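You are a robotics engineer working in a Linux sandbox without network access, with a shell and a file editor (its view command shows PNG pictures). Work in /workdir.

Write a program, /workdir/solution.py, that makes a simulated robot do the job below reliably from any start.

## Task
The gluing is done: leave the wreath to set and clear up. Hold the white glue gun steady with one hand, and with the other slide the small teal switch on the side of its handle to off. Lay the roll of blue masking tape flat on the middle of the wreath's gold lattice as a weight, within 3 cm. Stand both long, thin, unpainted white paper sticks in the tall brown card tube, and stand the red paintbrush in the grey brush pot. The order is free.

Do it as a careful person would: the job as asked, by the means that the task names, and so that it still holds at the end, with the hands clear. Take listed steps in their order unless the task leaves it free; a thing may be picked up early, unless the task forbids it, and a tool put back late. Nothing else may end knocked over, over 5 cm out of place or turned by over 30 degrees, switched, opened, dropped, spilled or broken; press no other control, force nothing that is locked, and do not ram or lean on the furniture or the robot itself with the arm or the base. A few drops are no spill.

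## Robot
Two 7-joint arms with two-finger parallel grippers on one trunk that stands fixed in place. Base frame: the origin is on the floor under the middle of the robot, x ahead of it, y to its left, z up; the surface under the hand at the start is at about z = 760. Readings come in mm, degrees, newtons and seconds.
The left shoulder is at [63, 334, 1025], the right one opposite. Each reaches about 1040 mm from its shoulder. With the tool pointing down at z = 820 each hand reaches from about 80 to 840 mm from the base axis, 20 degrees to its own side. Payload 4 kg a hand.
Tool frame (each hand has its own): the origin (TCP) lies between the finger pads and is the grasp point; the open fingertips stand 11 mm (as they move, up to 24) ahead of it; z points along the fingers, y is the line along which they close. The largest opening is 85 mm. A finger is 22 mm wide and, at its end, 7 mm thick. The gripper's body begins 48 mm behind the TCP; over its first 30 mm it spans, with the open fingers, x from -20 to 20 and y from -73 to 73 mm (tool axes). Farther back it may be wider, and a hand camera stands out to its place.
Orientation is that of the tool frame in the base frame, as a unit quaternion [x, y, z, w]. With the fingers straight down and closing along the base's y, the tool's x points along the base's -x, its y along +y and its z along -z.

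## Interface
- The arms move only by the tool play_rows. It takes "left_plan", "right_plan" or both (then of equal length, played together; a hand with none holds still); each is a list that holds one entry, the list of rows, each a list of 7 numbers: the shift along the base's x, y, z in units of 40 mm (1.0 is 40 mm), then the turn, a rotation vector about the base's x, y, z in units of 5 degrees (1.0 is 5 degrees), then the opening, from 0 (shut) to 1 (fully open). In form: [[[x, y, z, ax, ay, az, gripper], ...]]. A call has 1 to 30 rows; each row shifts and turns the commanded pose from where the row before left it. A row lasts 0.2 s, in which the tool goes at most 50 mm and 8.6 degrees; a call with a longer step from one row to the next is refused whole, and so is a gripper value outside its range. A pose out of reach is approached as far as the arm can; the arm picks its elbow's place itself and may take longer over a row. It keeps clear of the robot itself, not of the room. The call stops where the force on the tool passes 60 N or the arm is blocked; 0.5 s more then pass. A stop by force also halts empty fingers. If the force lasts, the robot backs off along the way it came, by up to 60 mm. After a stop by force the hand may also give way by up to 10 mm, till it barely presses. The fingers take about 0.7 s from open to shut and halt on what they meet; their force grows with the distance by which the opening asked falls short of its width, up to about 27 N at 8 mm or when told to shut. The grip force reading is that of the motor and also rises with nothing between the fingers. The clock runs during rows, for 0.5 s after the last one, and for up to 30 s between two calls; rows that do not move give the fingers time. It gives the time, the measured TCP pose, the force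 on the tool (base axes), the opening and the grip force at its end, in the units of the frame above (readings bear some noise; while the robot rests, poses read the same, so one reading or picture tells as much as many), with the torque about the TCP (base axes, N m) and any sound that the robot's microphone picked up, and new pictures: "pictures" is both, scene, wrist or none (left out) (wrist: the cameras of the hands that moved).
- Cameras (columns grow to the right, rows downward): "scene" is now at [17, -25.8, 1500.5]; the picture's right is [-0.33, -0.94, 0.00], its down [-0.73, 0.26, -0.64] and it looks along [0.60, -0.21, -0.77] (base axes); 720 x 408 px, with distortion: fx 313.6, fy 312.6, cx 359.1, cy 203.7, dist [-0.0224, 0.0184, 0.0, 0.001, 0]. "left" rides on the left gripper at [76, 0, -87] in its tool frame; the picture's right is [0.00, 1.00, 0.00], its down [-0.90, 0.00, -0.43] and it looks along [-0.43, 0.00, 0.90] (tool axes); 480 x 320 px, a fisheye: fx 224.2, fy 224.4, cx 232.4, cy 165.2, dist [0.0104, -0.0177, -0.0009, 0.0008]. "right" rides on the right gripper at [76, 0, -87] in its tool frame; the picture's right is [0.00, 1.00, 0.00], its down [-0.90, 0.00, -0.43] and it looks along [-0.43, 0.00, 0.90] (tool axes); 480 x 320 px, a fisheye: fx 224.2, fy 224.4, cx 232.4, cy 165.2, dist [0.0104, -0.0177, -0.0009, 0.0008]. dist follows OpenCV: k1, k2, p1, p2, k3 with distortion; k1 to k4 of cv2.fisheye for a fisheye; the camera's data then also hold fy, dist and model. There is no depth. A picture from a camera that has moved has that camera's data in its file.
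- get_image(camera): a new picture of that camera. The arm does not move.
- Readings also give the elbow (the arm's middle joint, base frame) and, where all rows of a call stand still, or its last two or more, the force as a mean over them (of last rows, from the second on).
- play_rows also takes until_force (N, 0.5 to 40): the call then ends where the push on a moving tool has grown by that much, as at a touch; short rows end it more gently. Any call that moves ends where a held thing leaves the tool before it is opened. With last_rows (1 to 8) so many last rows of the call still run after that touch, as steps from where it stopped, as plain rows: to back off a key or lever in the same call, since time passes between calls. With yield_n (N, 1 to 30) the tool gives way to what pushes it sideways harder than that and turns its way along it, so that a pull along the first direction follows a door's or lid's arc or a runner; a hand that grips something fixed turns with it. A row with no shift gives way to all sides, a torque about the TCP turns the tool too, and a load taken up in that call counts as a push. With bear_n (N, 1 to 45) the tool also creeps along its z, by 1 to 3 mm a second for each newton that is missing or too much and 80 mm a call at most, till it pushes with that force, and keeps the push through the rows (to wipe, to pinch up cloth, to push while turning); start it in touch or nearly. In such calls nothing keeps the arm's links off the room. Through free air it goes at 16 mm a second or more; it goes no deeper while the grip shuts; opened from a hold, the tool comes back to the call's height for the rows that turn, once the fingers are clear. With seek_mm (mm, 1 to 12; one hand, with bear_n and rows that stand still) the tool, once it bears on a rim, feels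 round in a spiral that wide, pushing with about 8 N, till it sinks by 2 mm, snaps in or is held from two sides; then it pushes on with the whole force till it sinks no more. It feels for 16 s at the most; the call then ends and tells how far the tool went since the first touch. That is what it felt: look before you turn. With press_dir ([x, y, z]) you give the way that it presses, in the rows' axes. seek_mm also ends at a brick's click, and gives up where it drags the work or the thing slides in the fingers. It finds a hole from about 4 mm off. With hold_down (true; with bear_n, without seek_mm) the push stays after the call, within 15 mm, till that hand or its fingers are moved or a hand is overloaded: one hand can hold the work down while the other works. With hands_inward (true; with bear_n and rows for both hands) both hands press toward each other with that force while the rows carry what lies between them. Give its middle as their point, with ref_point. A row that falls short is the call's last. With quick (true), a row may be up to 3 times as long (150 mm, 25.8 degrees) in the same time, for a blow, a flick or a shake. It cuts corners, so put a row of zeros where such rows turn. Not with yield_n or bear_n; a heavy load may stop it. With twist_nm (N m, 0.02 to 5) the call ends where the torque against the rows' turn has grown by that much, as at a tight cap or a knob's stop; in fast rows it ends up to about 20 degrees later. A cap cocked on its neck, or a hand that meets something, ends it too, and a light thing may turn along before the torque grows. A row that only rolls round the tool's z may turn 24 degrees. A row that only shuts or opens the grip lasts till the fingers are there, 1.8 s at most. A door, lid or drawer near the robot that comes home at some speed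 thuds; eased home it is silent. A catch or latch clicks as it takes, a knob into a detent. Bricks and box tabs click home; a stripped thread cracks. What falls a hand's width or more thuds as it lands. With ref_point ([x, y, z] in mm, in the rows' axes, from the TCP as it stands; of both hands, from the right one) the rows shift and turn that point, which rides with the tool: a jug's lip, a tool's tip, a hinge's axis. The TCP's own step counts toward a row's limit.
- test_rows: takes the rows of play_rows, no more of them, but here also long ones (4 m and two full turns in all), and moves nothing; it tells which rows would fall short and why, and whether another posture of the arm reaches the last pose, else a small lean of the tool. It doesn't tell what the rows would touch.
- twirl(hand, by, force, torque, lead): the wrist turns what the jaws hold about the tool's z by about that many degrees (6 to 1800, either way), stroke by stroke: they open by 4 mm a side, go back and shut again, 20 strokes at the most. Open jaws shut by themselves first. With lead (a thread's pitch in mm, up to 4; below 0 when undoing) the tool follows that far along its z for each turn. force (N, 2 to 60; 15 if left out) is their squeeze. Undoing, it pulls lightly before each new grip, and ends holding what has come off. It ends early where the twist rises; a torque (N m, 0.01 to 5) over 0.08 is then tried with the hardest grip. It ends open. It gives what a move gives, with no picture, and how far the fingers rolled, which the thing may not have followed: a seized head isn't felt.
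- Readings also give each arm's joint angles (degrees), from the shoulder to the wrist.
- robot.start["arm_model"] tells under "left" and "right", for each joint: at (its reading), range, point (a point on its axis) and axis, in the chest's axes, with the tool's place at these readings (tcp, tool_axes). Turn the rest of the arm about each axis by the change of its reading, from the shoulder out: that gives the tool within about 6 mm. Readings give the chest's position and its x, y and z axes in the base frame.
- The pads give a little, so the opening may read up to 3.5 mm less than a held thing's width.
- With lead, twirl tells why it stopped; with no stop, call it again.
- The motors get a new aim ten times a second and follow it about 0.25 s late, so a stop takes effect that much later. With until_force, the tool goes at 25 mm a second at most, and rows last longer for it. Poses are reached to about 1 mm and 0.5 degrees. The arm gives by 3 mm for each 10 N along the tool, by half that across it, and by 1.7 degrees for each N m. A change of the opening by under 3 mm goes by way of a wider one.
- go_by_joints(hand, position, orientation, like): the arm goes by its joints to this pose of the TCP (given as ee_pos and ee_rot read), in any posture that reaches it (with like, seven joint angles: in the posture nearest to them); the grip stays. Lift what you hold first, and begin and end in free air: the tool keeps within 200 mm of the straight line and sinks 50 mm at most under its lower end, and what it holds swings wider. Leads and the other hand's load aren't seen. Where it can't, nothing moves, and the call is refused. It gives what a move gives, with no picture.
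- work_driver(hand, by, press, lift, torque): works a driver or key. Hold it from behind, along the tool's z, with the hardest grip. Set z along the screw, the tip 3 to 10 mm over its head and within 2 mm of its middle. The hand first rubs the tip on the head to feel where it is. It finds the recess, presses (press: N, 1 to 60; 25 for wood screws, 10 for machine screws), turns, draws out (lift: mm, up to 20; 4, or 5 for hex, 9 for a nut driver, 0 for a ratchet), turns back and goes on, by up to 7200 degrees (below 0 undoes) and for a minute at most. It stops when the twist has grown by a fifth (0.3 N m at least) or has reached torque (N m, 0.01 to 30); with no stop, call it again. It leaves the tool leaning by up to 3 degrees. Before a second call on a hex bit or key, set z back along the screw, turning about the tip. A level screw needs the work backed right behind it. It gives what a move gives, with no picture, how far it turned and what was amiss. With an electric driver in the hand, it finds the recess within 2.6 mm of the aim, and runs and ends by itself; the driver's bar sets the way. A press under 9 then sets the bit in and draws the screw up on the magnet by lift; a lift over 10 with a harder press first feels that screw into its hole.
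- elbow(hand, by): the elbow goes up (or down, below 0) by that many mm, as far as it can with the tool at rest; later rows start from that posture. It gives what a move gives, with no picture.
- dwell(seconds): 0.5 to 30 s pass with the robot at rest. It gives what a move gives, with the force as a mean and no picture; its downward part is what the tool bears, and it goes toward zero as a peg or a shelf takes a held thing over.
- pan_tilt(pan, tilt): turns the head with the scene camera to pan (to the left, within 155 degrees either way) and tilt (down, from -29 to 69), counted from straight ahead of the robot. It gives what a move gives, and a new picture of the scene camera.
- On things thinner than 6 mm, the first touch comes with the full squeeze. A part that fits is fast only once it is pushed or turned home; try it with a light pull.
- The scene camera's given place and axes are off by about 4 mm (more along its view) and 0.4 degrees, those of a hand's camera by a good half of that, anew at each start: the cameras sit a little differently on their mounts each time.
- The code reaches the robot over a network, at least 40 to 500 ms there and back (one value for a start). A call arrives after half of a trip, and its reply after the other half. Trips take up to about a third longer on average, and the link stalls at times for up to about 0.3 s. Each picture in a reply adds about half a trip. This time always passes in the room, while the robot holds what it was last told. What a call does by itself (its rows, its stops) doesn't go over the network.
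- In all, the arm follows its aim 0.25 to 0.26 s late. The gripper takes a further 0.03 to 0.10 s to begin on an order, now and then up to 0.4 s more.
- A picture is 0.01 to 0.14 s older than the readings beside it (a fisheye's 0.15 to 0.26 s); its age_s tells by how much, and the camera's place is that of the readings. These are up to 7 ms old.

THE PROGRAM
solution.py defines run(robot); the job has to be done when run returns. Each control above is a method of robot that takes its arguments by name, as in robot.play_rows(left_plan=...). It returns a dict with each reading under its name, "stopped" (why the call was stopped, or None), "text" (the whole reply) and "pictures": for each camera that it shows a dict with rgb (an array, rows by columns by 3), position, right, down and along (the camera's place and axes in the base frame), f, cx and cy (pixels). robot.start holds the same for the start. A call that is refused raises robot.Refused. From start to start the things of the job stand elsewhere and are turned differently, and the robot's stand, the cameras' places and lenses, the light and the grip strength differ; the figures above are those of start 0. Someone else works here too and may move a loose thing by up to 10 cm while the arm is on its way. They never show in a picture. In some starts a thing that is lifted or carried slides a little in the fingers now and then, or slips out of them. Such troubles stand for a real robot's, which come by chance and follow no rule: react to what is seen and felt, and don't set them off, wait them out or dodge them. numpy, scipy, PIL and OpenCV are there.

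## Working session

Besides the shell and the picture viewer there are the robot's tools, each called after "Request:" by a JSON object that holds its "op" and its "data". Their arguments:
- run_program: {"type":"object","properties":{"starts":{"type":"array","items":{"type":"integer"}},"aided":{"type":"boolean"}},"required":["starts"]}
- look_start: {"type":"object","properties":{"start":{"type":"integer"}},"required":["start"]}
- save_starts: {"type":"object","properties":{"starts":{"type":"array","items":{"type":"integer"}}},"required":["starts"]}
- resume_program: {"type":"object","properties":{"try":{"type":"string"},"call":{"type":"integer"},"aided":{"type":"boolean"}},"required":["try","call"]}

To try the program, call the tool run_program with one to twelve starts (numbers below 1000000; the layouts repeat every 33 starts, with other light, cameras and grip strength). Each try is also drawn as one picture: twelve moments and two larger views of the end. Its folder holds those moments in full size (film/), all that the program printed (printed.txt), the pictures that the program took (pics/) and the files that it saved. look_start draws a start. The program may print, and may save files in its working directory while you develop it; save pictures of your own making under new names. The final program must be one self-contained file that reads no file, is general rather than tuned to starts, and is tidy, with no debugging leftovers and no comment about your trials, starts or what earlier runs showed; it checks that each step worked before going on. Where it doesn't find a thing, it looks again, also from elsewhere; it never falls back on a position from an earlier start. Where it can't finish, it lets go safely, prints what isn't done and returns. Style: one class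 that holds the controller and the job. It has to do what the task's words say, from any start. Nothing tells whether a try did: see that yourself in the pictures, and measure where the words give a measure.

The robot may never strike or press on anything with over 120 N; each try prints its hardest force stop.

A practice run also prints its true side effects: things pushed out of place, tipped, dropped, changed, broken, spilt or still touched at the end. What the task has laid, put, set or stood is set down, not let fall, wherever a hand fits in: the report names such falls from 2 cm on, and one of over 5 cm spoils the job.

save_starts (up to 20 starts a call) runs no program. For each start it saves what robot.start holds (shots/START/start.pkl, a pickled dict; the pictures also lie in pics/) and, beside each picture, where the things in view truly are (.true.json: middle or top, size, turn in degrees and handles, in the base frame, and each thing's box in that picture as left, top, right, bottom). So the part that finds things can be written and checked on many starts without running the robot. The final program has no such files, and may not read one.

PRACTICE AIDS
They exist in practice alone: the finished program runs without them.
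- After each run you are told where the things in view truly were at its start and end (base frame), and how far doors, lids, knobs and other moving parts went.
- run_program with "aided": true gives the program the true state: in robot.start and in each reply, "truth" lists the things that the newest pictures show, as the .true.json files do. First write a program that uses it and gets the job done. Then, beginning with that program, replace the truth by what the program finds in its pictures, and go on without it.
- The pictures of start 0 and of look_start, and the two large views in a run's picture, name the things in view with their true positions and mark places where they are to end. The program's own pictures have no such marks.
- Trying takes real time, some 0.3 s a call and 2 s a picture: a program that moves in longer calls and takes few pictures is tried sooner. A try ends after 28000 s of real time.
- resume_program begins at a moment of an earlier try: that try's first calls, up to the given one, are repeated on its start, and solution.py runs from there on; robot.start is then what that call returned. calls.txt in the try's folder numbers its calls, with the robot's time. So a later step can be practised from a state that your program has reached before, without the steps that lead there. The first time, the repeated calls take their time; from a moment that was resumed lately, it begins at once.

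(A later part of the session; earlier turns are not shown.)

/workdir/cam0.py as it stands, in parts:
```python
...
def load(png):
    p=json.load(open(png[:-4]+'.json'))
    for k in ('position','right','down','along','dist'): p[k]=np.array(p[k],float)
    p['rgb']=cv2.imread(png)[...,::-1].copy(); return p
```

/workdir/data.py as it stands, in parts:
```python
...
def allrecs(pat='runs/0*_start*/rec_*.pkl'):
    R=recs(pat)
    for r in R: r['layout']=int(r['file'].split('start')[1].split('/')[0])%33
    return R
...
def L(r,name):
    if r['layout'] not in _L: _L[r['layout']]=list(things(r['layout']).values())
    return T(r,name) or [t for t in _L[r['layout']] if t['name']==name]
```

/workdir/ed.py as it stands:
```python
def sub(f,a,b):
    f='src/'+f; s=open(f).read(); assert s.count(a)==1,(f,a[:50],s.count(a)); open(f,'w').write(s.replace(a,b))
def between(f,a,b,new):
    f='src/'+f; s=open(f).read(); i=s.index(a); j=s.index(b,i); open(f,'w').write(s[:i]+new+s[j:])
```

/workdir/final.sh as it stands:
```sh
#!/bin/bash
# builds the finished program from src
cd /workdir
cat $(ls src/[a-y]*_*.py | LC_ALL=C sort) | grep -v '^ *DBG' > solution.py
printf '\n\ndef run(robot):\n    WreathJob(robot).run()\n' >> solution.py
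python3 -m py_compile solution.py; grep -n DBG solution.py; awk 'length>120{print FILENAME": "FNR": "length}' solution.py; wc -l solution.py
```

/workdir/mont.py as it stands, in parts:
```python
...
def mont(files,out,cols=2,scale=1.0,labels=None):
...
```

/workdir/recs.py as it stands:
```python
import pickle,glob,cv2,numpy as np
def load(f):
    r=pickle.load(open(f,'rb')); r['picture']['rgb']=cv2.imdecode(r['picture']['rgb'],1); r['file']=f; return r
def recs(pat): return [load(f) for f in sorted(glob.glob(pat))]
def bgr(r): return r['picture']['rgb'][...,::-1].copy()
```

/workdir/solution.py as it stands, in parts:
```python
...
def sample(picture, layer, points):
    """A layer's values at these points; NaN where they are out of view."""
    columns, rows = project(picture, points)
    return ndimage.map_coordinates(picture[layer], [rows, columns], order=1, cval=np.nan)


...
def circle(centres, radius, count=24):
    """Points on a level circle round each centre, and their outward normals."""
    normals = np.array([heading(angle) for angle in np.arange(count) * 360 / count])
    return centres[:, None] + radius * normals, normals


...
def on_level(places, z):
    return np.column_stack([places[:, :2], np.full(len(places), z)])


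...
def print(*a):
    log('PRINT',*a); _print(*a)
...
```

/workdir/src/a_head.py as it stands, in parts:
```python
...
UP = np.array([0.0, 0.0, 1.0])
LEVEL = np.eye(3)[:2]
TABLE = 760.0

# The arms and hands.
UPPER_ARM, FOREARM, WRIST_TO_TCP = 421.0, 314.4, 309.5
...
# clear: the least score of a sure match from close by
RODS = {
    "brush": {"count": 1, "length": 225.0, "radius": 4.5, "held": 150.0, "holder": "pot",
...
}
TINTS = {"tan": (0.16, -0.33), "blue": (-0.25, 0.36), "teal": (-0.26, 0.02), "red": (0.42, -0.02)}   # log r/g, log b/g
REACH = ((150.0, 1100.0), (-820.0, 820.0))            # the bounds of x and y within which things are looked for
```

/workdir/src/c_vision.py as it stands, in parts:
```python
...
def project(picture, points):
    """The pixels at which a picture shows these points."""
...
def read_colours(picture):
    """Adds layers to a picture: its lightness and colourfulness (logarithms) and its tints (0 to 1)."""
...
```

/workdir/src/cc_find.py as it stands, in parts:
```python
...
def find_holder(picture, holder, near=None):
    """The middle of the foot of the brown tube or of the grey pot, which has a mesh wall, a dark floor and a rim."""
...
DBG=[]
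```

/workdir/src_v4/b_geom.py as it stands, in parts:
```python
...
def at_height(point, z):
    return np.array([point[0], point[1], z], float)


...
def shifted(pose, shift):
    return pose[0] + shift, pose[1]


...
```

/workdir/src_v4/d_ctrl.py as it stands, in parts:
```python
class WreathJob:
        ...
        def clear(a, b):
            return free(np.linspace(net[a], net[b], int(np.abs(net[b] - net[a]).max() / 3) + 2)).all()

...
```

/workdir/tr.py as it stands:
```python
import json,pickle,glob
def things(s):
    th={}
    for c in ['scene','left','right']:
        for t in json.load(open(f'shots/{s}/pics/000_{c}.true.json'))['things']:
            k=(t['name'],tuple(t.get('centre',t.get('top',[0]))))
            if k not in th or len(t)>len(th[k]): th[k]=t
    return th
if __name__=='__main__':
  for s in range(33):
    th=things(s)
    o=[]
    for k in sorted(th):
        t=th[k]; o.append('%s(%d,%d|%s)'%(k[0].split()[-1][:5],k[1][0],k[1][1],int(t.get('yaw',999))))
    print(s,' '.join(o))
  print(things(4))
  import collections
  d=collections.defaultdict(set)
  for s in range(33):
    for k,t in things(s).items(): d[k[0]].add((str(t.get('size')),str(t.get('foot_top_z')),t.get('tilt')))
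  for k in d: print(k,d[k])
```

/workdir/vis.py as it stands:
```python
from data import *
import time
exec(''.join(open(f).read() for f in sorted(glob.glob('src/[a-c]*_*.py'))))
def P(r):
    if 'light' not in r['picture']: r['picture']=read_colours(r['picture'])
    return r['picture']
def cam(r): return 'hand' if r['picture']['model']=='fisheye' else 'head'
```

```bash
cd /workdir; ./final.sh; python3 - <<'E'
import ast,collections
src=open('solution.py').read(); t=ast.parse(src)
used=collections.Counter()
for n in ast.walk(t):
    if isinstance(n,ast.Name) and isinstance(n.ctx,ast.Load): used[n.id]+=1
    if isinstance(n,ast.Attribute) and isinstance(n.ctx,ast.Load): used[n.attr]+=1
for n in ast.walk(t):
    if isinstance(n,ast.FunctionDef):
        if not used[n.name]: print('unused def',n.name)
        names={m.id for m in ast.walk(n) if isinstance(m,ast.Name) and isinstance(m.ctx,ast.Load)}
        for a in n.args.args:
            if a.arg not in names and a.arg!='self': print('unused arg',n.name,a.arg)
        for m in ast.walk(n):
            if isinstance(m,ast.Name) and isinstance(m.ctx,ast.Store) and m.id not in names and m.id!='_': print('unused local',n.name,m.id)
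        if n.end_lineno-n.lineno>32: print('long',n.name,n.end_lineno-n.lineno)
    if isinstance(n,ast.Name) and isinstance(n.ctx,ast.Store) and n.id.isupper() and not used[n.id]: print('unused const',n.id)
    if isinstance(n,(ast.Import,ast.ImportFrom)):
        for a in n.names:
            if not used[a.name]: print('unused import',a.name)
    if isinstance(n,ast.Attribute) and isinstance(n.ctx,ast.Store) and not used[n.attr]: print('unused attr',n.attr)
E
awk 'length>120' solution.py; grep -n -B2 -A1 '^# -----' solution.py | head -40; grep -c . solution.py; python3 - <<'E'
import re
s=open('/workdir/solution.py').read()
print([s[:m.start()].count('\n') for m in re.finditer(r'\n\n\n\n',s)], [s[:m.start()].count('\n')+1 for m in re.finditer(r'[^\n]\n\n?(def|class) ',s)])
E
```

```text
solution.py: 511: 121
solution.py: 523: 121
solution.py: 1302: 121
1369 solution.py
unused import numpy
unused def __init__
long best_posture 33
long route 41
    parts = [(edge, outward, 0.5), (*circle(CONE[None], 8, 8), 0.35), (*circle((SWITCH_TOP - 2) * UP[None], 4, 8), 0.15)]
    teal = np.nan_to_num(sample(picture, "teal", on_level(places.reshape(-1, 2), TRIGGER_TOP))).reshape(places.shape[:2])
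            path = [shifted(start, rise * UP + share * shift) for rise, share in ((20, 0), (25, 0.5), (30, 1), (115, 1))]
66-REACH = ((150.0, 1100.0), (-820.0, 820.0))            # the bounds of x and y within which things are looked for
67-
68:# ---------------------------------------------------------------- geometry
69-
--
268-
269-
270:# ---------------------------------------------------------------- reading pictures
271-
--
443-
444-
445:# ---------------------------------------------------------------- finding things
446-# Each finder gives None where it isn't sure. near is where the thing was seen last.
1149
[183] [68, 270, 446, 631]
```

```bash
cd /workdir; cat > /tmp/e1.py <<'E'
from ed import *
sub('cc_find.py','''    parts = [(edge, outward, 0.5), (*circle(CONE[None], 8, 8), 0.35), (*circle((SWITCH_TOP - 2) * UP[None], 4, 8), 0.15)]
''','''    parts = [(edge, outward, 0.5), (*circle(CONE[None], 8, 8), 0.35),
             (*circle((SWITCH_TOP - 2) * UP[None], 4, 8), 0.15)]
''')
sub('cc_find.py','''    teal = np.nan_to_num(sample(picture, "teal", on_level(places.reshape(-1, 2), TRIGGER_TOP))).reshape(places.shape[:2])
''','''    teal = np.nan_to_num(sample(picture, "teal", places @ LEVEL + TRIGGER_TOP * UP))
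''')
sub('e_job.py','''            path = [shifted(start, rise * UP + share * shift) for rise, share in ((20, 0), (25, 0.5), (30, 1), (115, 1))]
''','''            path = [shifted(start, rise * UP + part * shift) for rise, part in ((20, 0), (25, 0.5), (30, 1), (115, 1))]
''')
sub('b_geom.py','''
# ---------------------------------------------------------------- geometry''','''

# ---------------------------------------------------------------- geometry and the arms' kinematics''')
s=open('src/bb_shapes.py').read().lstrip('\n')
open('src/bb_shapes.py','w').write('\n\n# ---------------------------------------------------------------- the ways of the tool\n\n'+s)
s=open('src/b_geom.py').read().rstrip('\n'); open('src/b_geom.py','w').write(s+'\n')
s=open('src/d_ctrl.py').read().lstrip('\n'); open('src/d_ctrl.py','w').write('\n\n'+s)
sub('cc_find.py','# Each finder gives None where it isn\'t sure. near is where the thing was seen last.','# Each finder gives None where it isn\'t sure; near is where the thing was seen last.')
between('a_head.py','# The arms and hands.','RODS = {','''# The arms and hands. For planning they are covered with balls.
UPPER_ARM, FOREARM, WRIST_TO_TCP = 421.0, 314.4, 309.5
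ARMS_LENGTH = 900.0                     # nothing is picked up farther from the robot's middle
FULL_OPENING, EMPTY = 85.0, 1.5         # fingers that are closer than EMPTY hold nothing
FINGERTIP = 24.0                        # how far the shut fingertips stand ahead of the TCP
FINGER_WIDTH = 22.0
HAND_CAMERA = np.array([76.0, 0.0, -87.0])
LINK_BALLS = [(1, 3, 7, 54.0), (3, 5, 6, 52.0), (5, 6, 3, 48.0)]    # joint, joint, balls, radius
HAND_BALLS = np.array([                                             # x, y, z, radius in the tool frame
    [0, 0, -108, 44], [0, 20, -66, 24], [0, -20, -66, 24], [78, 0, -92, 24], [-46, 0, -92, 31],
    [55, 25, -155, 30], [55, -25, -155, 30]], float)
NO_BALLS = np.empty((0, 4))
HEAD = np.array([0.0, 0.0, 1500.0])
TRUNK_BALLS = np.array([[0, 0, z, 60] for z in range(760, 1440, 50)] + [[*HEAD, 140]], float)

# The room that the arms keep to, and how they travel in it.
SIDE_LIMIT, FRONT_LIMIT, CEILING = 950.0, 1050.0, 1620.0
JARS = np.array([770.0, 440.0, TABLE + 190])            # the far left corner, which jars and bottles take up
REACH = ((150.0, 1100.0), (-820.0, 820.0))              # the bounds of x and y within which things are looked for
LEG_LIMITS = np.array([35, 30, 45, 35, 60, 45, 100.0])  # the most that each joint turns in one leg of a way
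JOINT_MARGIN, TRAVEL_GAP = 6.0, 35.0

# The glue gun's parts, in its own frame (see on_gun).
SWITCH_TOP, SWITCH_TRAVEL = TABLE + 34.5, 7.0
HANDLE_GRIP = np.array([-71.0, 16.0, TABLE + 23])
HANDLE_BEARING = -13.0                                  # up the handle
TRIGGER = np.array([[15, -25], [-15, -13], [-38, -18], [-38, -30], [-10, -32], [8, -45], [15, -45]], float)
TRIGGER_TOP, TRIGGER_DEPTH = TABLE + 24, 12.0
CONE, LAMP = np.array([32.0, -119.0, TABLE + 22]), np.array([38.0, -20.0, TABLE + 39])
NOZZLE = np.array([[32.0, -98.0, TABLE + 19], [31.0, -122.0, TABLE + 19]])

# The other things of the job.
TAPE_OUTER, TAPE_INNER, TAPE_HEIGHT = 56.0, 38.0, 25.0
LATTICE_TOP, WREATH_RADIUS = TABLE + 28, 158.5
HOLDER_RADIUS = 40.0
HOLDER_HEIGHT = {"tube": 220.0, "pot": 98.0}
ROD_DEPTH = 20.5                                        # how far ahead of the TCP a held rod lies
# held: from the foot to the grip; foot, lean: how far behind the holder's middle it is set, and how steeply;
# clear: the least score of a sure match from close by; layer, contrast: how it stands out in a picture
''')
between('a_head.py','TINTS = {','look','''# The colours of things: the logarithms of red over green and of blue over green.
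TINTS = {"tan": (0.16, -0.33), "blue": (-0.25, 0.36), "teal": (-0.26, 0.02), "red": (0.42, -0.02)}
''')
s=open('src/a_head.py').read(); i=s.rindex('look'); open('src/a_head.py','w').write(s[:i])
E
python3 /tmp/e1.py; ./final.sh; sed -n 50,80p solution.py; python3 - <<'E'
import re
s=open('/workdir/solution.py').read()
print([s[:m.start()].count('\n') for m in re.finditer(r'\n\n\n\n',s)], [s[:m.start()].count('\n')+1 for m in re.finditer(r'[^\n]\n\n?(def|class) ',s)])
E
python3 ksim.py 0 8
```

```text
1375 solution.py
CONE, LAMP = np.array([32.0, -119.0, TABLE + 22]), np.array([38.0, -20.0, TABLE + 39])
NOZZLE = np.array([[32.0, -98.0, TABLE + 19], [31.0, -122.0, TABLE + 19]])

# The other things of the job.
TAPE_OUTER, TAPE_INNER, TAPE_HEIGHT = 56.0, 38.0, 25.0
LATTICE_TOP, WREATH_RADIUS = TABLE + 28, 158.5
HOLDER_RADIUS = 40.0
HOLDER_HEIGHT = {"tube": 220.0, "pot": 98.0}
ROD_DEPTH = 20.5                                        # how far ahead of the TCP a held rod lies
# held: from the foot to the grip; foot, lean: how far behind the holder's middle it is set, and how steeply;
# clear: the least score of a sure match from close by; layer, contrast: how it stands out in a picture
RODS = {
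    "brush": {"count": 1, "length": 225.0, "radius": 4.5, "held": 150.0, "holder": "pot",
              "foot": 18.0, "lean": 21.0, "clear": 0.9, "layer": "red", "contrast": 0.9},
    "stick": {"count": 2, "length": 408.0, "radius": 3.0, "held": 338.0, "holder": "tube",
              "foot": 14.0, "lean": 7.5, "clear": 0.38, "layer": "light", "contrast": 0.06},
}
# The colours of things: the logarithms of red over green and of blue over green.
TINTS = {"tan": (0.16, -0.33), "blue": (-0.25, 0.36), "teal": (-0.26, 0.02), "red": (0.42, -0.02)}


# ---------------------------------------------------------------- geometry and the arms' kinematics

def unit(vector):
    return vector / np.linalg.norm(vector, axis=-1, keepdims=True)


def heading(angle):
    """The level unit vector at this angle from the base's x."""
    return np.array([np.cos(np.radians(angle)), np.sin(np.radians(angle)), 0.0])

[] [71, 190, 274, 450]
0 57 2923 1396 7s r r r | All done.
8 60 2997 1426 6s l l l | All done.
16 56 2616 1407 6s r r r | All done.
24 55 2627 1386 6s r r r | All done.
32 62 3052 1436 6s r r r | All done.
```

Request:
{"op": "run_program", "data": {"starts": [1003,1004,1005,1006,1007,1008,1009,1010,1011,1012,1013,1014]}}

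```text
start 1003: the program ran to its end; ended at 440 s after 202 calls; force stops 0; side effects: none; picture: runs/021_start1003/film.png
truly, at the start (base frame, mm): glue gun middle [628.0, 336.0, 779.0], turned -89.0 degrees; masking tape middle [730.0, -247.0, 772.0], turned 107.0 degrees; lattice top [834.0, 62.0, 788.0], turned -90.0 degrees; unpainted paper stick middle [392.0, 103.0, 763.0], turned 80.0 degrees; tall card tube middle [344.0, -358.0, 870.0], turned -30.0 degrees; unpainted paper stick middle [480.0, 0.0, 763.0], turned -90.0 degrees; art brush middle [576.0, 50.0, 765.0], turned 126.0 degrees; brush pot middle [426.0, 548.0, 809.0], turned 43.0 degrees
truly, at the end (base frame, mm): glue gun middle [629.0, 334.0, 779.0], turned -88.0 degrees; masking tape middle [838.0, 53.0, 801.0], turned 138.0 degrees; lattice top [834.0, 62.0, 788.0], turned -90.0 degrees; unpainted paper stick middle [347.0, -390.0, 968.0], turned 78.0 degrees; tall card tube middle [344.0, -358.0, 870.0], turned -30.0 degrees; unpainted paper stick middle [340.0, -389.0, 969.0], turned -106.0 degrees; art brush middle [407.0, 571.0, 857.0], turned 119.0 degrees; brush pot middle [426.0, 548.0, 809.0], turned 43.0 degrees
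truly, parts that move: first fern leaf middle turns from -60 (shut) to 60 (open) degrees: 0 at the start, 0 to 0 on the way, 0 at the end; first fern leaf tip turns from -60 (shut) to 60 (open) degrees: -0 at the start, -0 to -0 on the way, -0 at the end; third fern leaf middle turns from -60 (shut) to 60 (open) degrees: 0 at the start, 0 to 0 on the way, 0 at the end; second fern leaf tip turns from -60 (shut) to 60 (open) degrees: -0 at the start, -0 to -0 on the way, -0 at the end; glue gun trigger turns from 0 (shut) to 20 (open) degrees: -0 at the start, -0 to -0 on the way, -0 at the end; wire stand turns from 0 (shut) to 115 (open) degrees: 0 at the start, 0 to 0 on the way, 0 at the end; glue gun switch slides from 0 (shut) to 7 (open) mm: 7 at the start, -0 to 7 on the way, -0 at the end; fitted glue stick slides from 0 (shut) to 88 (open) mm: 22 at the start, 22 to 22 on the way, 22 at the end
All done.

start 1004: the program ran to its end; ended at 425 s after 206 calls; force stops 0; side effects: none; picture: runs/021_start1004/film.png
truly, at the start (base frame, mm): glue gun middle [628.0, 236.0, 779.0], turned -89.0 degrees; masking tape middle [616.0, -330.0, 772.0], turned -127.0 degrees; lattice top [834.0, -38.0, 788.0], turned -90.0 degrees; unpainted paper stick middle [450.0, -91.0, 763.0], turned -92.0 degrees; tall card tube middle [393.0, -523.0, 870.0], turned 19.0 degrees; unpainted paper stick middle [351.0, -145.0, 763.0], turned 81.0 degrees; art brush middle [571.0, -9.0, 765.0], turned -111.0 degrees; brush pot middle [440.0, 263.0, 809.0], turned 130.0 degrees
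truly, at the end (base frame, mm): glue gun middle [628.0, 232.0, 779.0], turned -87.0 degrees; masking tape middle [837.0, -47.0, 801.0], turned -105.0 degrees; lattice top [834.0, -38.0, 788.0], turned -90.0 degrees; unpainted paper stick middle [420.0, -507.0, 969.0], turned -128.0 degrees; tall card tube middle [393.0, -523.0, 870.0], turned 19.0 degrees; unpainted paper stick middle [415.0, -502.0, 966.0], turned 48.0 degrees; art brush middle [430.0, 235.0, 856.0], turned -110.0 degrees; brush pot middle [440.0, 263.0, 809.0], turned 130.0 degrees
truly, parts that move: first fern leaf middle turns from -60 (shut) to 60 (open) degrees: 0 at the start, 0 to 0 on the way, 0 at the end; first fern leaf tip turns from -60 (shut) to 60 (open) degrees: -0 at the start, -0 to -0 on the way, -0 at the end; second fern leaf tip turns from -60 (shut) to 60 (open) degrees: -0 at the start, -0 to -0 on the way, -0 at the end; second fern leaf middle turns from -60 (shut) to 60 (open) degrees: -0 at the start, -0 to -0 on the way, -0 at the end; fitted glue stick slides from 0 (shut) to 88 (open) mm: 22 at the start, 22 to 22 on the way, 22 at the end; glue gun trigger turns from 0 (shut) to 20 (open) degrees: -0 at the start, -0 to -0 on the way, -0 at the end; glue gun switch slides from 0 (shut) to 7 (open) mm: 7 at the start, -0 to 7 on the way, -0 at the end; wire stand turns from 0 (shut) to 115 (open) degrees: 0 at the start, 0 to 0 on the way, 0 at the end
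All done.

start 1005: the program ran to its end; ended at 397 s after 204 calls; force stops 0; side effects: none; picture: runs/021_start1005/film.png
truly, at the start (base frame, mm): glue gun middle [678.0, 236.0, 779.0], turned -89.0 degrees; masking tape middle [751.0, -360.0, 772.0], turned 179.0 degrees; lattice top [884.0, -38.0, 788.0], turned -90.0 degrees; unpainted paper stick middle [408.0, -223.0, 763.0], turned -95.0 degrees; tall card tube middle [456.0, -549.0, 870.0], turned 91.0 degrees; unpainted paper stick middle [545.0, 53.0, 763.0], turned -85.0 degrees; art brush middle [636.0, -81.0, 765.0], turned 66.0 degrees; brush pot middle [506.0, 454.0, 809.0], turned -3.0 degrees
truly, at the end (base frame, mm): glue gun middle [678.0, 234.0, 779.0], turned -88.0 degrees; masking tape middle [890.0, -42.0, 801.0], turned -109.0 degrees; lattice top [884.0, -38.0, 788.0], turned -90.0 degrees; unpainted paper stick middle [473.0, -523.0, 969.0], turned -134.0 degrees; tall card tube middle [456.0, -549.0, 870.0], turned 91.0 degrees; unpainted paper stick middle [469.0, -519.0, 970.0], turned 43.0 degrees; art brush middle [508.0, 483.0, 856.0], turned 88.0 degrees; brush pot middle [506.0, 454.0, 809.0], turned -3.0 degrees
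truly, parts that move: first fern leaf middle turns from -60 (shut) to 60 (open) degrees: 0 at the start, 0 to 0 on the way, 0 at the end; first fern leaf tip turns from -60 (shut) to 60 (open) degrees: -0 at the start, -0 to -0 on the way, -0 at the end; glue gun trigger turns from 0 (shut) to 20 (open) degrees: -0 at the start, -0 to -0 on the way, -0 at the end; glue gun switch slides from 0 (shut) to 7 (open) mm: 7 at the start, -0 to 7 on the way, -0 at the end; fitted glue stick slides from 0 (shut) to 88 (open) mm: 22 at the start, 22 to 22 on the way, 22 at the end; wire stand turns from 0 (shut) to 115 (open) degrees: 0 at the start, 0 to 0 on the way, 0 at the end; wire hanging loop turns from 0 (shut) to 120 (open) degrees: -0 at the start, -0 to -0 on the way, -0 at the end; second fern leaf middle turns from -60 (shut) to 60 (open) degrees: -0 at the start, -0 to -0 on the way, -0 at the end
All done.

start 1006: the program ran to its end; ended at 372 s after 200 calls; force stops 0; side effects: none; picture: runs/021_start1006/film.png
truly, at the start (base frame, mm): glue gun middle [628.0, 286.0, 779.0], turned -89.0 degrees; masking tape middle [601.0, -288.0, 772.0], turned -155.0 degrees; lattice top [834.0, 12.0, 788.0], turned -90.0 degrees; unpainted paper stick middle [350.0, -58.0, 763.0], turned -93.0 degrees; tall card tube middle [553.0, -528.0, 870.0], turned -113.0 degrees; unpainted paper stick middle [500.0, -20.0, 763.0], turned -89.0 degrees; art brush middle [414.0, -125.0, 765.0], turned 82.0 degrees; brush pot middle [440.0, 331.0, 809.0], turned -112.0 degrees
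truly, at the end (base frame, mm): glue gun middle [628.0, 283.0, 779.0], turned -88.0 degrees; masking tape middle [836.0, 5.0, 801.0], turned -120.0 degrees; lattice top [834.0, 12.0, 788.0], turned -90.0 degrees; unpainted paper stick middle [566.0, -499.0, 970.0], turned -131.0 degrees; tall card tube middle [553.0, -528.0, 870.0], turned -113.0 degrees; unpainted paper stick middle [576.0, -507.0, 968.0], turned -147.0 degrees; art brush middle [425.0, 357.0, 857.0], turned 121.0 degrees; brush pot middle [440.0, 331.0, 809.0], turned -111.0 degrees
truly, parts that move: first fern leaf tip turns from -60 (shut) to 60 (open) degrees: -0 at the start, -0 to -0 on the way, -0 at the end; first fern leaf middle turns from -60 (shut) to 60 (open) degrees: 0 at the start, 0 to 0 on the way, 0 at the end; second fern leaf tip turns from -60 (shut) to 60 (open) degrees: -0 at the start, -0 to -0 on the way, -0 at the end; second fern leaf middle turns from -60 (shut) to 60 (open) degrees: -0 at the start, -0 to -0 on the way, -0 at the end; glue gun trigger turns from 0 (shut) to 20 (open) degrees: -0 at the start, -0 to -0 on the way, -0 at the end; fitted glue stick slides from 0 (shut) to 88 (open) mm: 22 at the start, 22 to 22 on the way, 22 at the end; wire stand turns from 0 (shut) to 115 (open) degrees: 0 at the start, 0 to 0 on the way, 0 at the end; glue gun switch slides from 0 (shut) to 7 (open) mm: 7 at the start, -0 to 7 on the way, -0 at the end
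All done.

start 1007: the program ran to its end; ended at 417 s after 223 calls; force stops 0; side effects: none; picture: runs/021_start1007/film.png
truly, at the start (base frame, mm): glue gun middle [578.0, 286.0, 779.0], turned -89.0 degrees; masking tape middle [688.0, -287.0, 772.0], turned -177.0 degrees; lattice top [784.0, 12.0, 788.0], turned -90.0 degrees; unpainted paper stick middle [389.0, 14.0, 763.0], turned 72.0 degrees; tall card tube middle [435.0, -331.0, 870.0], turned 150.0 degrees; unpainted paper stick middle [300.0, -79.0, 763.0], turned -91.0 degrees; art brush middle [538.0, 15.0, 765.0], turned 127.0 degrees; brush pot middle [355.0, 331.0, 809.0], turned -19.0 degrees
truly, at the end (base frame, mm): glue gun middle [581.0, 287.0, 778.0], turned -86.0 degrees; masking tape middle [795.0, 8.0, 801.0], turned -113.0 degrees; lattice top [784.0, 12.0, 788.0], turned -90.0 degrees; unpainted paper stick middle [435.0, -360.0, 965.0], turned 75.0 degrees; tall card tube middle [435.0, -331.0, 870.0], turned 150.0 degrees; unpainted paper stick middle [440.0, -363.0, 968.0], turned -109.0 degrees; art brush middle [335.0, 352.0, 857.0], turned 136.0 degrees; brush pot middle [355.0, 331.0, 809.0], turned -19.0 degrees
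truly, parts that move: first fern leaf middle turns from -60 (shut) to 60 (open) degrees: 0 at the start, 0 to 0 on the way, 0 at the end; first fern leaf tip turns from -60 (shut) to 60 (open) degrees: -0 at the start, -0 to -0 on the way, -0 at the end; second fern leaf tip turns from -60 (shut) to 60 (open) degrees: -0 at the start, -0 to -0 on the way, -0 at the end; second fern leaf middle turns from -60 (shut) to 60 (open) degrees: -0 at the start, -0 to -0 on the way, -0 at the end; third fern leaf middle turns from -60 (shut) to 60 (open) degrees: 0 at the start, 0 to 0 on the way, 0 at the end; glue gun trigger turns from 0 (shut) to 20 (open) degrees: -0 at the start, -0 to -0 on the way, -0 at the end; glue gun switch slides from 0 (shut) to 7 (open) mm: 7 at the start, 0 to 7 on the way, -0 at the end; fitted glue stick slides from 0 (shut) to 88 (open) mm: 22 at the start, 22 to 22 on the way, 22 at the end
stand_rods: the right hand was stopped: stopped in row 6 (right hand): the held thing left the tool; the commanded pose is now the measured one
All done.

start 1008: the program ran to its end; ended at 515 s after 224 calls; force stops 0; side effects: none; picture: runs/021_start1008/film.png
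truly, at the start (base frame, mm): glue gun middle [578.0, 236.0, 779.0], turned -89.0 degrees; masking tape middle [757.0, -375.0, 772.0], turned 150.0 degrees; lattice top [784.0, -38.0, 788.0], turned -90.0 degrees; unpainted paper stick middle [359.0, 56.0, 763.0], turned -94.0 degrees; tall card tube middle [337.0, -376.0, 870.0], turned -124.0 degrees; unpainted paper stick middle [430.0, -100.0, 763.0], turned -90.0 degrees; art brush middle [540.0, -7.0, 765.0], turned -102.0 degrees; brush pot middle [466.0, 383.0, 809.0], turned 1.0 degrees; glue gun trigger middle [585.0, 253.0, 778.0], turned to -0.0 degrees (shut 0.0, open 20.0); wire stand middle [604.0, 217.0, 780.0], turned to 0.0 degrees (shut 0.0, open 115.0)
truly, at the end (base frame, mm): glue gun middle [579.0, 233.0, 779.0], turned -87.0 degrees; masking tape middle [791.0, -33.0, 801.0], turned -174.0 degrees; lattice top [784.0, -38.0, 788.0], turned -90.0 degrees; unpainted paper stick middle [329.0, -405.0, 965.0], turned -101.0 degrees; tall card tube middle [337.0, -376.0, 870.0], turned -124.0 degrees; unpainted paper stick middle [335.0, -408.0, 970.0], turned -114.0 degrees; art brush middle [466.0, 352.0, 857.0], turned -79.0 degrees; brush pot middle [466.0, 383.0, 809.0], turned 1.0 degrees
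truly, parts that move: glue gun trigger turns from 0 (shut) to 20 (open) degrees: -0 at the start, -0 to -0 on the way, -0 at the end; wire stand turns from 0 (shut) to 115 (open) degrees: 0 at the start, 0 to 0 on the way, 0 at the end; first fern leaf middle turns from -60 (shut) to 60 (open) degrees: 0 at the start, 0 to 0 on the way, 0 at the end; first fern leaf tip turns from -60 (shut) to 60 (open) degrees: -0 at the start, -0 to -0 on the way, -0 at the end; second fern leaf tip turns from -60 (shut) to 60 (open) degrees: -0 at the start, -0 to -0 on the way, -0 at the end; second fern leaf middle turns from -60 (shut) to 60 (open) degrees: -0 at the start, -0 to -0 on the way, -0 at the end; fitted glue stick slides from 0 (shut) to 88 (open) mm: 22 at the start, 22 to 22 on the way, 22 at the end; glue gun switch slides from 0 (shut) to 7 (open) mm: 7 at the start, -0 to 7 on the way, -0 at the end
stand_rods: the pot isn't where it was
All done.

start 1009: the program ran to its end; ended at 412 s after 217 calls; force stops 0; side effects: none; picture: runs/021_start1009/film.png
truly, at the start (base frame, mm): glue gun middle [628.0, 286.0, 779.0], turned -89.0 degrees; masking tape middle [747.0, -307.0, 772.0], turned 61.0 degrees; lattice top [834.0, 12.0, 788.0], turned -90.0 degrees; unpainted paper stick middle [337.0, -129.0, 763.0], turned -86.0 degrees; tall card tube middle [410.0, -482.0, 870.0], turned 93.0 degrees; unpainted paper stick middle [480.0, -50.0, 763.0], turned -90.0 degrees; art brush middle [584.0, -58.0, 765.0], turned 51.0 degrees; brush pot middle [517.0, 463.0, 809.0], turned 163.0 degrees
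truly, at the end (base frame, mm): glue gun middle [629.0, 284.0, 779.0], turned -88.0 degrees; masking tape middle [838.0, 2.0, 801.0], turned 124.0 degrees; lattice top [834.0, 12.0, 788.0], turned -90.0 degrees; unpainted paper stick middle [437.0, -469.0, 966.0], turned 50.0 degrees; tall card tube middle [410.0, -482.0, 870.0], turned 93.0 degrees; unpainted paper stick middle [433.0, -462.0, 967.0], turned -136.0 degrees; art brush middle [511.0, 492.0, 857.0], turned 102.0 degrees; brush pot middle [517.0, 463.0, 809.0], turned 163.0 degrees
truly, parts that move: first fern leaf tip turns from -60 (shut) to 60 (open) degrees: -0 at the start, -0 to -0 on the way, -0 at the end; first fern leaf middle turns from -60 (shut) to 60 (open) degrees: 0 at the start, 0 to 0 on the way, 0 at the end; second fern leaf tip turns from -60 (shut) to 60 (open) degrees: -0 at the start, -0 to -0 on the way, -0 at the end; glue gun trigger turns from 0 (shut) to 20 (open) degrees: -0 at the start, -0 to -0 on the way, -0 at the end; fitted glue stick slides from 0 (shut) to 88 (open) mm: 22 at the start, 22 to 22 on the way, 22 at the end; wire stand turns from 0 (shut) to 115 (open) degrees: 0 at the start, 0 to 0 on the way, 0 at the end; glue gun switch slides from 0 (shut) to 7 (open) mm: 7 at the start, -0 to 7 on the way, -0 at the end; wire hanging loop turns from 0 (shut) to 120 (open) degrees: -0 at the start, -0 to -0 on the way, -0 at the end
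All done.

start 1010: the program ran to its end; ended at 446 s after 212 calls; force stops 0; side effects: none; picture: runs/021_start1010/film.png
truly, at the start (base frame, mm): glue gun middle [678.0, 236.0, 779.0], turned -89.0 degrees; masking tape middle [817.0, -362.0, 772.0], turned 66.0 degrees; lattice top [884.0, -38.0, 788.0], turned -90.0 degrees; unpainted paper stick middle [451.0, -58.0, 763.0], turned -107.0 degrees; tall card tube middle [389.0, -496.0, 870.0], turned -35.0 degrees; unpainted paper stick middle [530.0, -100.0, 763.0], turned -90.0 degrees; art brush middle [604.0, -58.0, 765.0], turned -70.0 degrees; brush pot middle [431.0, 331.0, 809.0], turned 9.0 degrees
truly, at the end (base frame, mm): glue gun middle [679.0, 233.0, 779.0], turned -87.0 degrees; glue gun switch middle [691.0, 289.0, 792.0], slid to -0.0 (shut 0.0, open 7.0); masking tape middle [888.0, -32.0, 801.0], turned 108.0 degrees; lattice top [884.0, -38.0, 788.0], turned -90.0 degrees; unpainted paper stick middle [401.0, -466.0, 970.0], turned -136.0 degrees; tall card tube middle [389.0, -496.0, 870.0], turned -35.0 degrees; unpainted paper stick middle [406.0, -475.0, 962.0], turned -138.0 degrees; art brush middle [420.0, 358.0, 857.0], turned 114.0 degrees; brush pot middle [431.0, 330.0, 809.0], turned 10.0 degrees
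truly, parts that move: glue gun trigger turns from 0 (shut) to 20 (open) degrees: -0 at the start, -0 to -0 on the way, -0 at the end; glue gun switch slides from 0 (shut) to 7 (open) mm: 7 at the start, -0 to 7 on the way, -0 at the end; wire stand turns from 0 (shut) to 115 (open) degrees: 0 at the start, 0 to 0 on the way, 0 at the end; fitted glue stick slides from 0 (shut) to 88 (open) mm: 22 at the start, 22 to 22 on the way, 22 at the end; wire hanging loop turns from 0 (shut) to 120 (open) degrees: -0 at the start, -0 to -0 on the way, -0 at the end; first fern leaf middle turns from -60 (shut) to 60 (open) degrees: 0 at the start, 0 to 0 on the way, 0 at the end; first fern leaf tip turns from -60 (shut) to 60 (open) degrees: -0 at the start, -0 to -0 on the way, -0 at the end; second fern leaf middle turns from -60 (shut) to 60 (open) degrees: -0 at the start, -0 to -0 on the way, -0 at the end
All done.

start 1011: the program ran to its end; ended at 441 s after 198 calls; force stops 0; side effects: none; picture: runs/021_start1011/film.png
truly, at the start (base frame, mm): glue gun middle [678.0, 236.0, 779.0], turned -89.0 degrees; masking tape middle [861.0, -394.0, 772.0], turned -64.0 degrees; lattice top [884.0, -38.0, 788.0], turned -90.0 degrees; unpainted paper stick middle [397.0, 54.0, 763.0], turned 95.0 degrees; tall card tube middle [623.0, -586.0, 870.0], turned 103.0 degrees; unpainted paper stick middle [530.0, -100.0, 763.0], turned -90.0 degrees; art brush middle [639.0, -167.0, 765.0], turned 123.0 degrees; brush pot middle [461.0, 418.0, 809.0], turned 140.0 degrees
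truly, at the end (base frame, mm): glue gun middle [678.0, 232.0, 779.0], turned -88.0 degrees; glue gun switch middle [691.0, 288.0, 792.0], slid to -0.0 (shut 0.0, open 7.0); masking tape middle [887.0, -34.0, 801.0], turned -30.0 degrees; lattice top [884.0, -38.0, 788.0], turned -90.0 degrees; unpainted paper stick middle [654.0, -578.0, 969.0], turned 42.0 degrees; tall card tube middle [623.0, -586.0, 870.0], turned 103.0 degrees; unpainted paper stick middle [651.0, -572.0, 968.0], turned -143.0 degrees; art brush middle [450.0, 445.0, 857.0], turned 110.0 degrees; brush pot middle [461.0, 417.0, 809.0], turned 140.0 degrees
truly, parts that move: first fern leaf middle turns from -60 (shut) to 60 (open) degrees: 0 at the start, 0 to 0 on the way, 0 at the end; first fern leaf tip turns from -60 (shut) to 60 (open) degrees: -0 at the start, -0 to -0 on the way, -0 at the end; glue gun trigger turns from 0 (shut) to 20 (open) degrees: -0 at the start, -0 to -0 on the way, -0 at the end; fitted glue stick slides from 0 (shut) to 88 (open) mm: 22 at the start, 22 to 22 on the way, 22 at the end; wire stand turns from 0 (shut) to 115 (open) degrees: 0 at the start, 0 to 0 on the way, 0 at the end; glue gun switch slides from 0 (shut) to 7 (open) mm: 7 at the start, -0 to 7 on the way, -0 at the end; wire hanging loop turns from 0 (shut) to 120 (open) degrees: -0 at the start, -0 to -0 on the way, -0 at the end; second fern leaf tip turns from -60 (shut) to 60 (open) degrees: -0 at the start, -0 to -0 on the way, -0 at the end
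All done.

start 1012: the program ran to its end; ended at 456 s after 221 calls; force stops 0; side effects: none; picture: runs/021_start1012/film.png
truly, at the start (base frame, mm): glue gun middle [628.0, 336.0, 779.0], turned -89.0 degrees; masking tape middle [665.0, -236.0, 772.0], turned -109.0 degrees; lattice top [834.0, 62.0, 788.0], turned -90.0 degrees; unpainted paper stick middle [436.0, -57.0, 763.0], turned 83.0 degrees; tall card tube middle [536.0, -403.0, 870.0], turned 151.0 degrees; unpainted paper stick middle [344.0, -8.0, 763.0], turned 92.0 degrees; art brush middle [581.0, -43.0, 765.0], turned 60.0 degrees; brush pot middle [495.0, 507.0, 809.0], turned -37.0 degrees
truly, at the end (base frame, mm): glue gun middle [630.0, 336.0, 778.0], turned -86.0 degrees; masking tape middle [840.0, 51.0, 801.0], turned -85.0 degrees; lattice top [834.0, 62.0, 788.0], turned -90.0 degrees; unpainted paper stick middle [553.0, -379.0, 966.0], turned 66.0 degrees; tall card tube middle [536.0, -403.0, 870.0], turned 151.0 degrees; unpainted paper stick middle [559.0, -380.0, 970.0], turned 78.0 degrees; art brush middle [503.0, 536.0, 856.0], turned 82.0 degrees; brush pot middle [495.0, 507.0, 809.0], turned -37.0 degrees
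truly, parts that move: first fern leaf middle turns from -60 (shut) to 60 (open) degrees: 0 at the start, 0 to 0 on the way, 0 at the end; first fern leaf tip turns from -60 (shut) to 60 (open) degrees: -0 at the start, -0 to -0 on the way, -0 at the end; third fern leaf middle turns from -60 (shut) to 60 (open) degrees: 0 at the start, 0 to 0 on the way, 0 at the end; second fern leaf tip turns from -60 (shut) to 60 (open) degrees: -0 at the start, -0 to -0 on the way, -0 at the end; glue gun trigger turns from 0 (shut) to 20 (open) degrees: -0 at the start, -0 to -0 on the way, -0 at the end; glue gun switch slides from 0 (shut) to 7 (open) mm: 7 at the start, -0 to 7 on the way, -0 at the end; wire stand turns from 0 (shut) to 115 (open) degrees: 0 at the start, 0 to 0 on the way, 0 at the end; fitted glue stick slides from 0 (shut) to 88 (open) mm: 22 at the start, 22 to 22 on the way, 22 at the end
stand_rods: the fingers missed the brush
All done.

start 1013: the program ran to its end; ended at 466 s after 252 calls; force stops 0; side effects: none; picture: runs/021_start1013/film.png
truly, at the start (base frame, mm): glue gun middle [628.0, 286.0, 779.0], turned -89.0 degrees; masking tape middle [822.0, -336.0, 772.0], turned -161.0 degrees; lattice top [834.0, 12.0, 788.0], turned -90.0 degrees; unpainted paper stick middle [366.0, -91.0, 763.0], turned 65.0 degrees; tall card tube middle [361.0, -359.0, 870.0], turned 164.0 degrees; unpainted paper stick middle [480.0, -50.0, 763.0], turned -90.0 degrees; art brush middle [524.0, -70.0, 765.0], turned 95.0 degrees; brush pot middle [416.0, 482.0, 809.0], turned 167.0 degrees
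truly, at the end (base frame, mm): glue gun middle [629.0, 282.0, 779.0], turned -86.0 degrees; masking tape middle [840.0, 14.0, 801.0], turned -129.0 degrees; lattice top [834.0, 12.0, 788.0], turned -90.0 degrees; unpainted paper stick middle [371.0, -390.0, 970.0], turned -99.0 degrees; tall card tube middle [361.0, -359.0, 870.0], turned 164.0 degrees; unpainted paper stick middle [357.0, -390.0, 968.0], turned -108.0 degrees; art brush middle [407.0, 510.0, 856.0], turned 107.0 degrees; brush pot middle [416.0, 482.0, 809.0], turned 167.0 degrees
truly, parts that move: first fern leaf tip turns from -60 (shut) to 60 (open) degrees: -0 at the start, -0 to -0 on the way, -0 at the end; first fern leaf middle turns from -60 (shut) to 60 (open) degrees: 0 at the start, 0 to 0 on the way, 0 at the end; second fern leaf tip turns from -60 (shut) to 60 (open) degrees: -0 at the start, -0 to -0 on the way, -0 at the end; fitted glue stick slides from 0 (shut) to 88 (open) mm: 22 at the start, 22 to 22 on the way, 22 at the end; glue gun trigger turns from 0 (shut) to 20 (open) degrees: -0 at the start, -0 to -0 on the way, -0 at the end; wire stand turns from 0 (shut) to 115 (open) degrees: 0 at the start, 0 to 0 on the way, 0 at the end; glue gun switch slides from 0 (shut) to 7 (open) mm: 7 at the start, -0 to 7 on the way, -0 at the end; wire hanging loop turns from 0 (shut) to 120 (open) degrees: -0 at the start, -0 to -0 on the way, -0 at the end
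stand_rods: the pot isn't where it was
stand_rods: the pot isn't where it was
stand_rods: the pot isn't where it was
stand_rods: the pot isn't where it was
stand_rods: the pot isn't where it was
All done.

start 1014: the program ran to its end; ended at 428 s after 219 calls; force stops 0; side effects: none; picture: runs/021_start1014/film.png
truly, at the start (base frame, mm): glue gun middle [628.0, 286.0, 779.0], turned -89.0 degrees; masking tape middle [723.0, -274.0, 772.0], turned 8.0 degrees; lattice top [834.0, 12.0, 788.0], turned -90.0 degrees; unpainted paper stick middle [331.0, -48.0, 763.0], turned 84.0 degrees; tall card tube middle [558.0, -307.0, 870.0], turned -163.0 degrees; unpainted paper stick middle [415.0, -66.0, 763.0], turned -97.0 degrees; art brush middle [505.0, 70.0, 765.0], turned 98.0 degrees; brush pot middle [432.0, 355.0, 809.0], turned -132.0 degrees
truly, at the end (base frame, mm): glue gun middle [629.0, 282.0, 779.0], turned -86.0 degrees; masking tape middle [841.0, 7.0, 801.0], turned 68.0 degrees; lattice top [834.0, 12.0, 788.0], turned -90.0 degrees; unpainted paper stick middle [579.0, -284.0, 969.0], turned 76.0 degrees; tall card tube middle [558.0, -307.0, 870.0], turned -163.0 degrees; unpainted paper stick middle [572.0, -281.0, 966.0], turned -119.0 degrees; art brush middle [423.0, 384.0, 857.0], turned 111.0 degrees; brush pot middle [432.0, 355.0, 809.0], turned -132.0 degrees
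truly, parts that move: first fern leaf tip turns from -60 (shut) to 60 (open) degrees: -0 at the start, -0 to -0 on the way, -0 at the end; first fern leaf middle turns from -60 (shut) to 60 (open) degrees: 0 at the start, 0 to 0 on the way, 0 at the end; second fern leaf tip turns from -60 (shut) to 60 (open) degrees: -0 at the start, -0 to -0 on the way, -0 at the end; second fern leaf middle turns from -60 (shut) to 60 (open) degrees: -0 at the start, -0 to -0 on the way, -0 at the end; third fern leaf middle turns from -60 (shut) to 60 (open) degrees: 0 at the start, 0 to 0 on the way, 0 at the end; glue gun trigger turns from 0 (shut) to 20 (open) degrees: -0 at the start, -0 to -0 on the way, -0 at the end; glue gun switch slides from 0 (shut) to 7 (open) mm: 7 at the start, -0 to 7 on the way, -0 at the end; fitted glue stick slides from 0 (shut) to 88 (open) mm: 22 at the start, 22 to 22 on the way, 22 at the end
stand_rods: the fingers missed the brush
All done.
```

```bash
cd /workdir; cp solution.py final_v2.py; ls runs/021_start1013 runs/021_start1013/pics | head -70 | tr '\n' ' '; cat runs/021_start1013/pics/$(ls runs/021_start1013/pics | grep json | tail -1) | head -c 700; cat data.py
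```

```text
runs/021_start1013: calls.txt film film.png pics printed.txt solution.py  runs/021_start1013/pics: 000_left.json 000_left.png 000_right.json 000_right.png 000_scene.json 000_scene.png 008_scene.json 008_scene.png 009_scene.json 009_scene.png 017_left.json 017_left.png 020_left.json 020_left.png 024_left.json 024_left.png 032_right.json 032_right.png 034_right.json 034_right.png 044_right.json 044_right.png 046_right.json 046_right.png 059_scene.json 059_scene.png 060_scene.json 060_scene.png 067_right.json 067_right.png 073_right.json 073_right.png 079_right.json 079_right.png 088_scene.json 088_scene.png 089_scene.json 089_scene.png 090_scene.json 090_scene.png 091_scene.json 091_scene.png 097_right.json 097_right.png 106_right.json 106_right.png 112_scene.json 112_scene.png 113_scene.json 113_scene.png 115_scene.json 115_scene.png 116_scene.json 116_scene.png 128_scene.json 128_scene.png 129_scene.json 129_scene.png 133_left.json 133_left.png 136_left.json {"position": [18.9, 0.1, 1497.0], "right": [0.0004, -1.0, 0.0], "down": [-0.7983, -0.0004, -0.6022], "along": [0.6022, 0.0003, -0.7983], "f": 322.3, "cx": 359.1, "cy": 203.7, "fy": 321.3, "dist": [-0.0224, 0.0184, 0.0, 0.001, 0], "model": "radial", "age_s": 0.027}import pickle,glob,json,numpy as np,cv2
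from recs import *
from tr import things
def shots():
    out=[]
    for d in sorted(glob.glob('shots/*'),key=lambda d:int(d.split('/')[1])):
        s=int(d.split('/')[1]); st=pickle.load(open(d+'/start.pkl','rb'))
        out.append(dict(what='shot',picture=st['pictures']['scene'],truth=json.load(open(d+'/pics/000_scene.true.json'))['things'],file=d,layout=s%33))
    return out
def allrecs(pat='runs/0*_start*/rec_*.pkl'):
    R=recs(pat)
    for r in R: r['layout']=int(r['file'].split('start')[1].split('/')[0])%33
    return R
def T(r,name): return [t for t in (r['truth'] or []) if t['name']==name]
_L={}
def L(r,name):
    if r['layout'] not in _L: _L[r['layout']]=list(things(r['layout']).values())
    return T(r,name) or [t for t in _L[r['layout']] if t['name']==name]
```

```bash
cd /workdir; cat > over.py <<'E'
# overhead looks at the holders, from records and from the pictures of unaided runs
from vis import *
import os
def pic(f):
    p=json.load(open(f[:-4]+'.json')); p['rgb']=cv2.imread(f)[...,::-1].copy(); return p
def overheads(holder):
    name={'pot':'brush pot','tube':'tall card tube'}[holder]; out=[]
    for f in sorted(glob.glob('runs/0*_start*/rec_*holder_%s.pkl'%holder)):
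        if int(f[5:8])<12 or int(f[5:8])==19: continue
        r=allrecs(f)[0]
        if cam(r)=='hand':
            c=np.array(L(r,name)[0]['centre'],float)
            if np.linalg.norm((c-r['picture']['position'])[:2])<40: out.append((f[6:8]+'_'+f.split('start')[1].split('/')[0],r['picture'],at_height(c,TABLE)))
    for d in sorted(glob.glob('runs/0*_start1???')):
        c=np.array([t for t in things(int(d.split('start')[1])%33).values() if t['name']==name][0]['centre'],float)
        for f in sorted(glob.glob(d+'/pics/*_left.json')+glob.glob(d+'/pics/*_right.json')):
            p=json.load(open(f))
            if np.linalg.norm((c-p['position'])[:2])<40 and abs(p['position'][2]-(1160 if holder=='pot' else 1343))<6: out.append((d[-4:],pic(f[:-5]+'.png'),at_height(c,TABLE)))
    return out
if __name__=='__main__':
    from mont import mont
    X=[]
    for tag,p,c in overheads('pot'):
        q=read_colours(p); DBG.clear(); x=find_holder(q,'pot',c); s=DBG[0]
        DBG.clear(); find_holder(q,'pot',c+[170,0,0]); find_holder(q,'pot',c+[0,-170,0]); find_holder(q,'pot',c+[0,170,0])
        u,v=project(p,c[None]); u,v=int(u[0]),int(v[0])
        X.append((s,tag,max(DBG),cv2.copyMakeBorder(p['rgb'][...,::-1].copy(),50,50,50,50,0)[v:v+100,u:u+100]))
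    X.sort(key=lambda x:x[0]); print(len(X),np.round([x[0] for x in X],2)); print('false',np.sort([x[2] for x in X])[-10:].round(2))
    S=X[:12]+X[-4:]
    mont([x[3] for x in S],'v/show.png',8,1.7,['%s %.2f'%(x[1],x[0]) for x in S])
E
python3 over.py
```

```text
60 [0.54 0.57 0.58 0.58 0.58 0.58 0.59 0.59 0.59 0.6  0.6  0.6  0.6  0.61
 0.61 0.62 0.62 0.62 0.62 0.63 0.63 0.63 0.64 0.65 0.65 0.65 0.65 0.66
 0.66 0.66 0.67 0.67 0.68 0.68 0.68 0.69 0.69 0.69 0.69 0.69 0.7  0.7
 0.72 0.72 0.72 0.72 0.72 0.72 0.73 0.74 0.74 0.75 0.75 0.76 0.76 0.77
 0.8  0.8  0.82 0.83]
false [0.47 0.47 0.49 0.5  0.5  0.5  0.51 0.52 0.53 0.56]<string>:74: RuntimeWarning: invalid value encountered in divide
```

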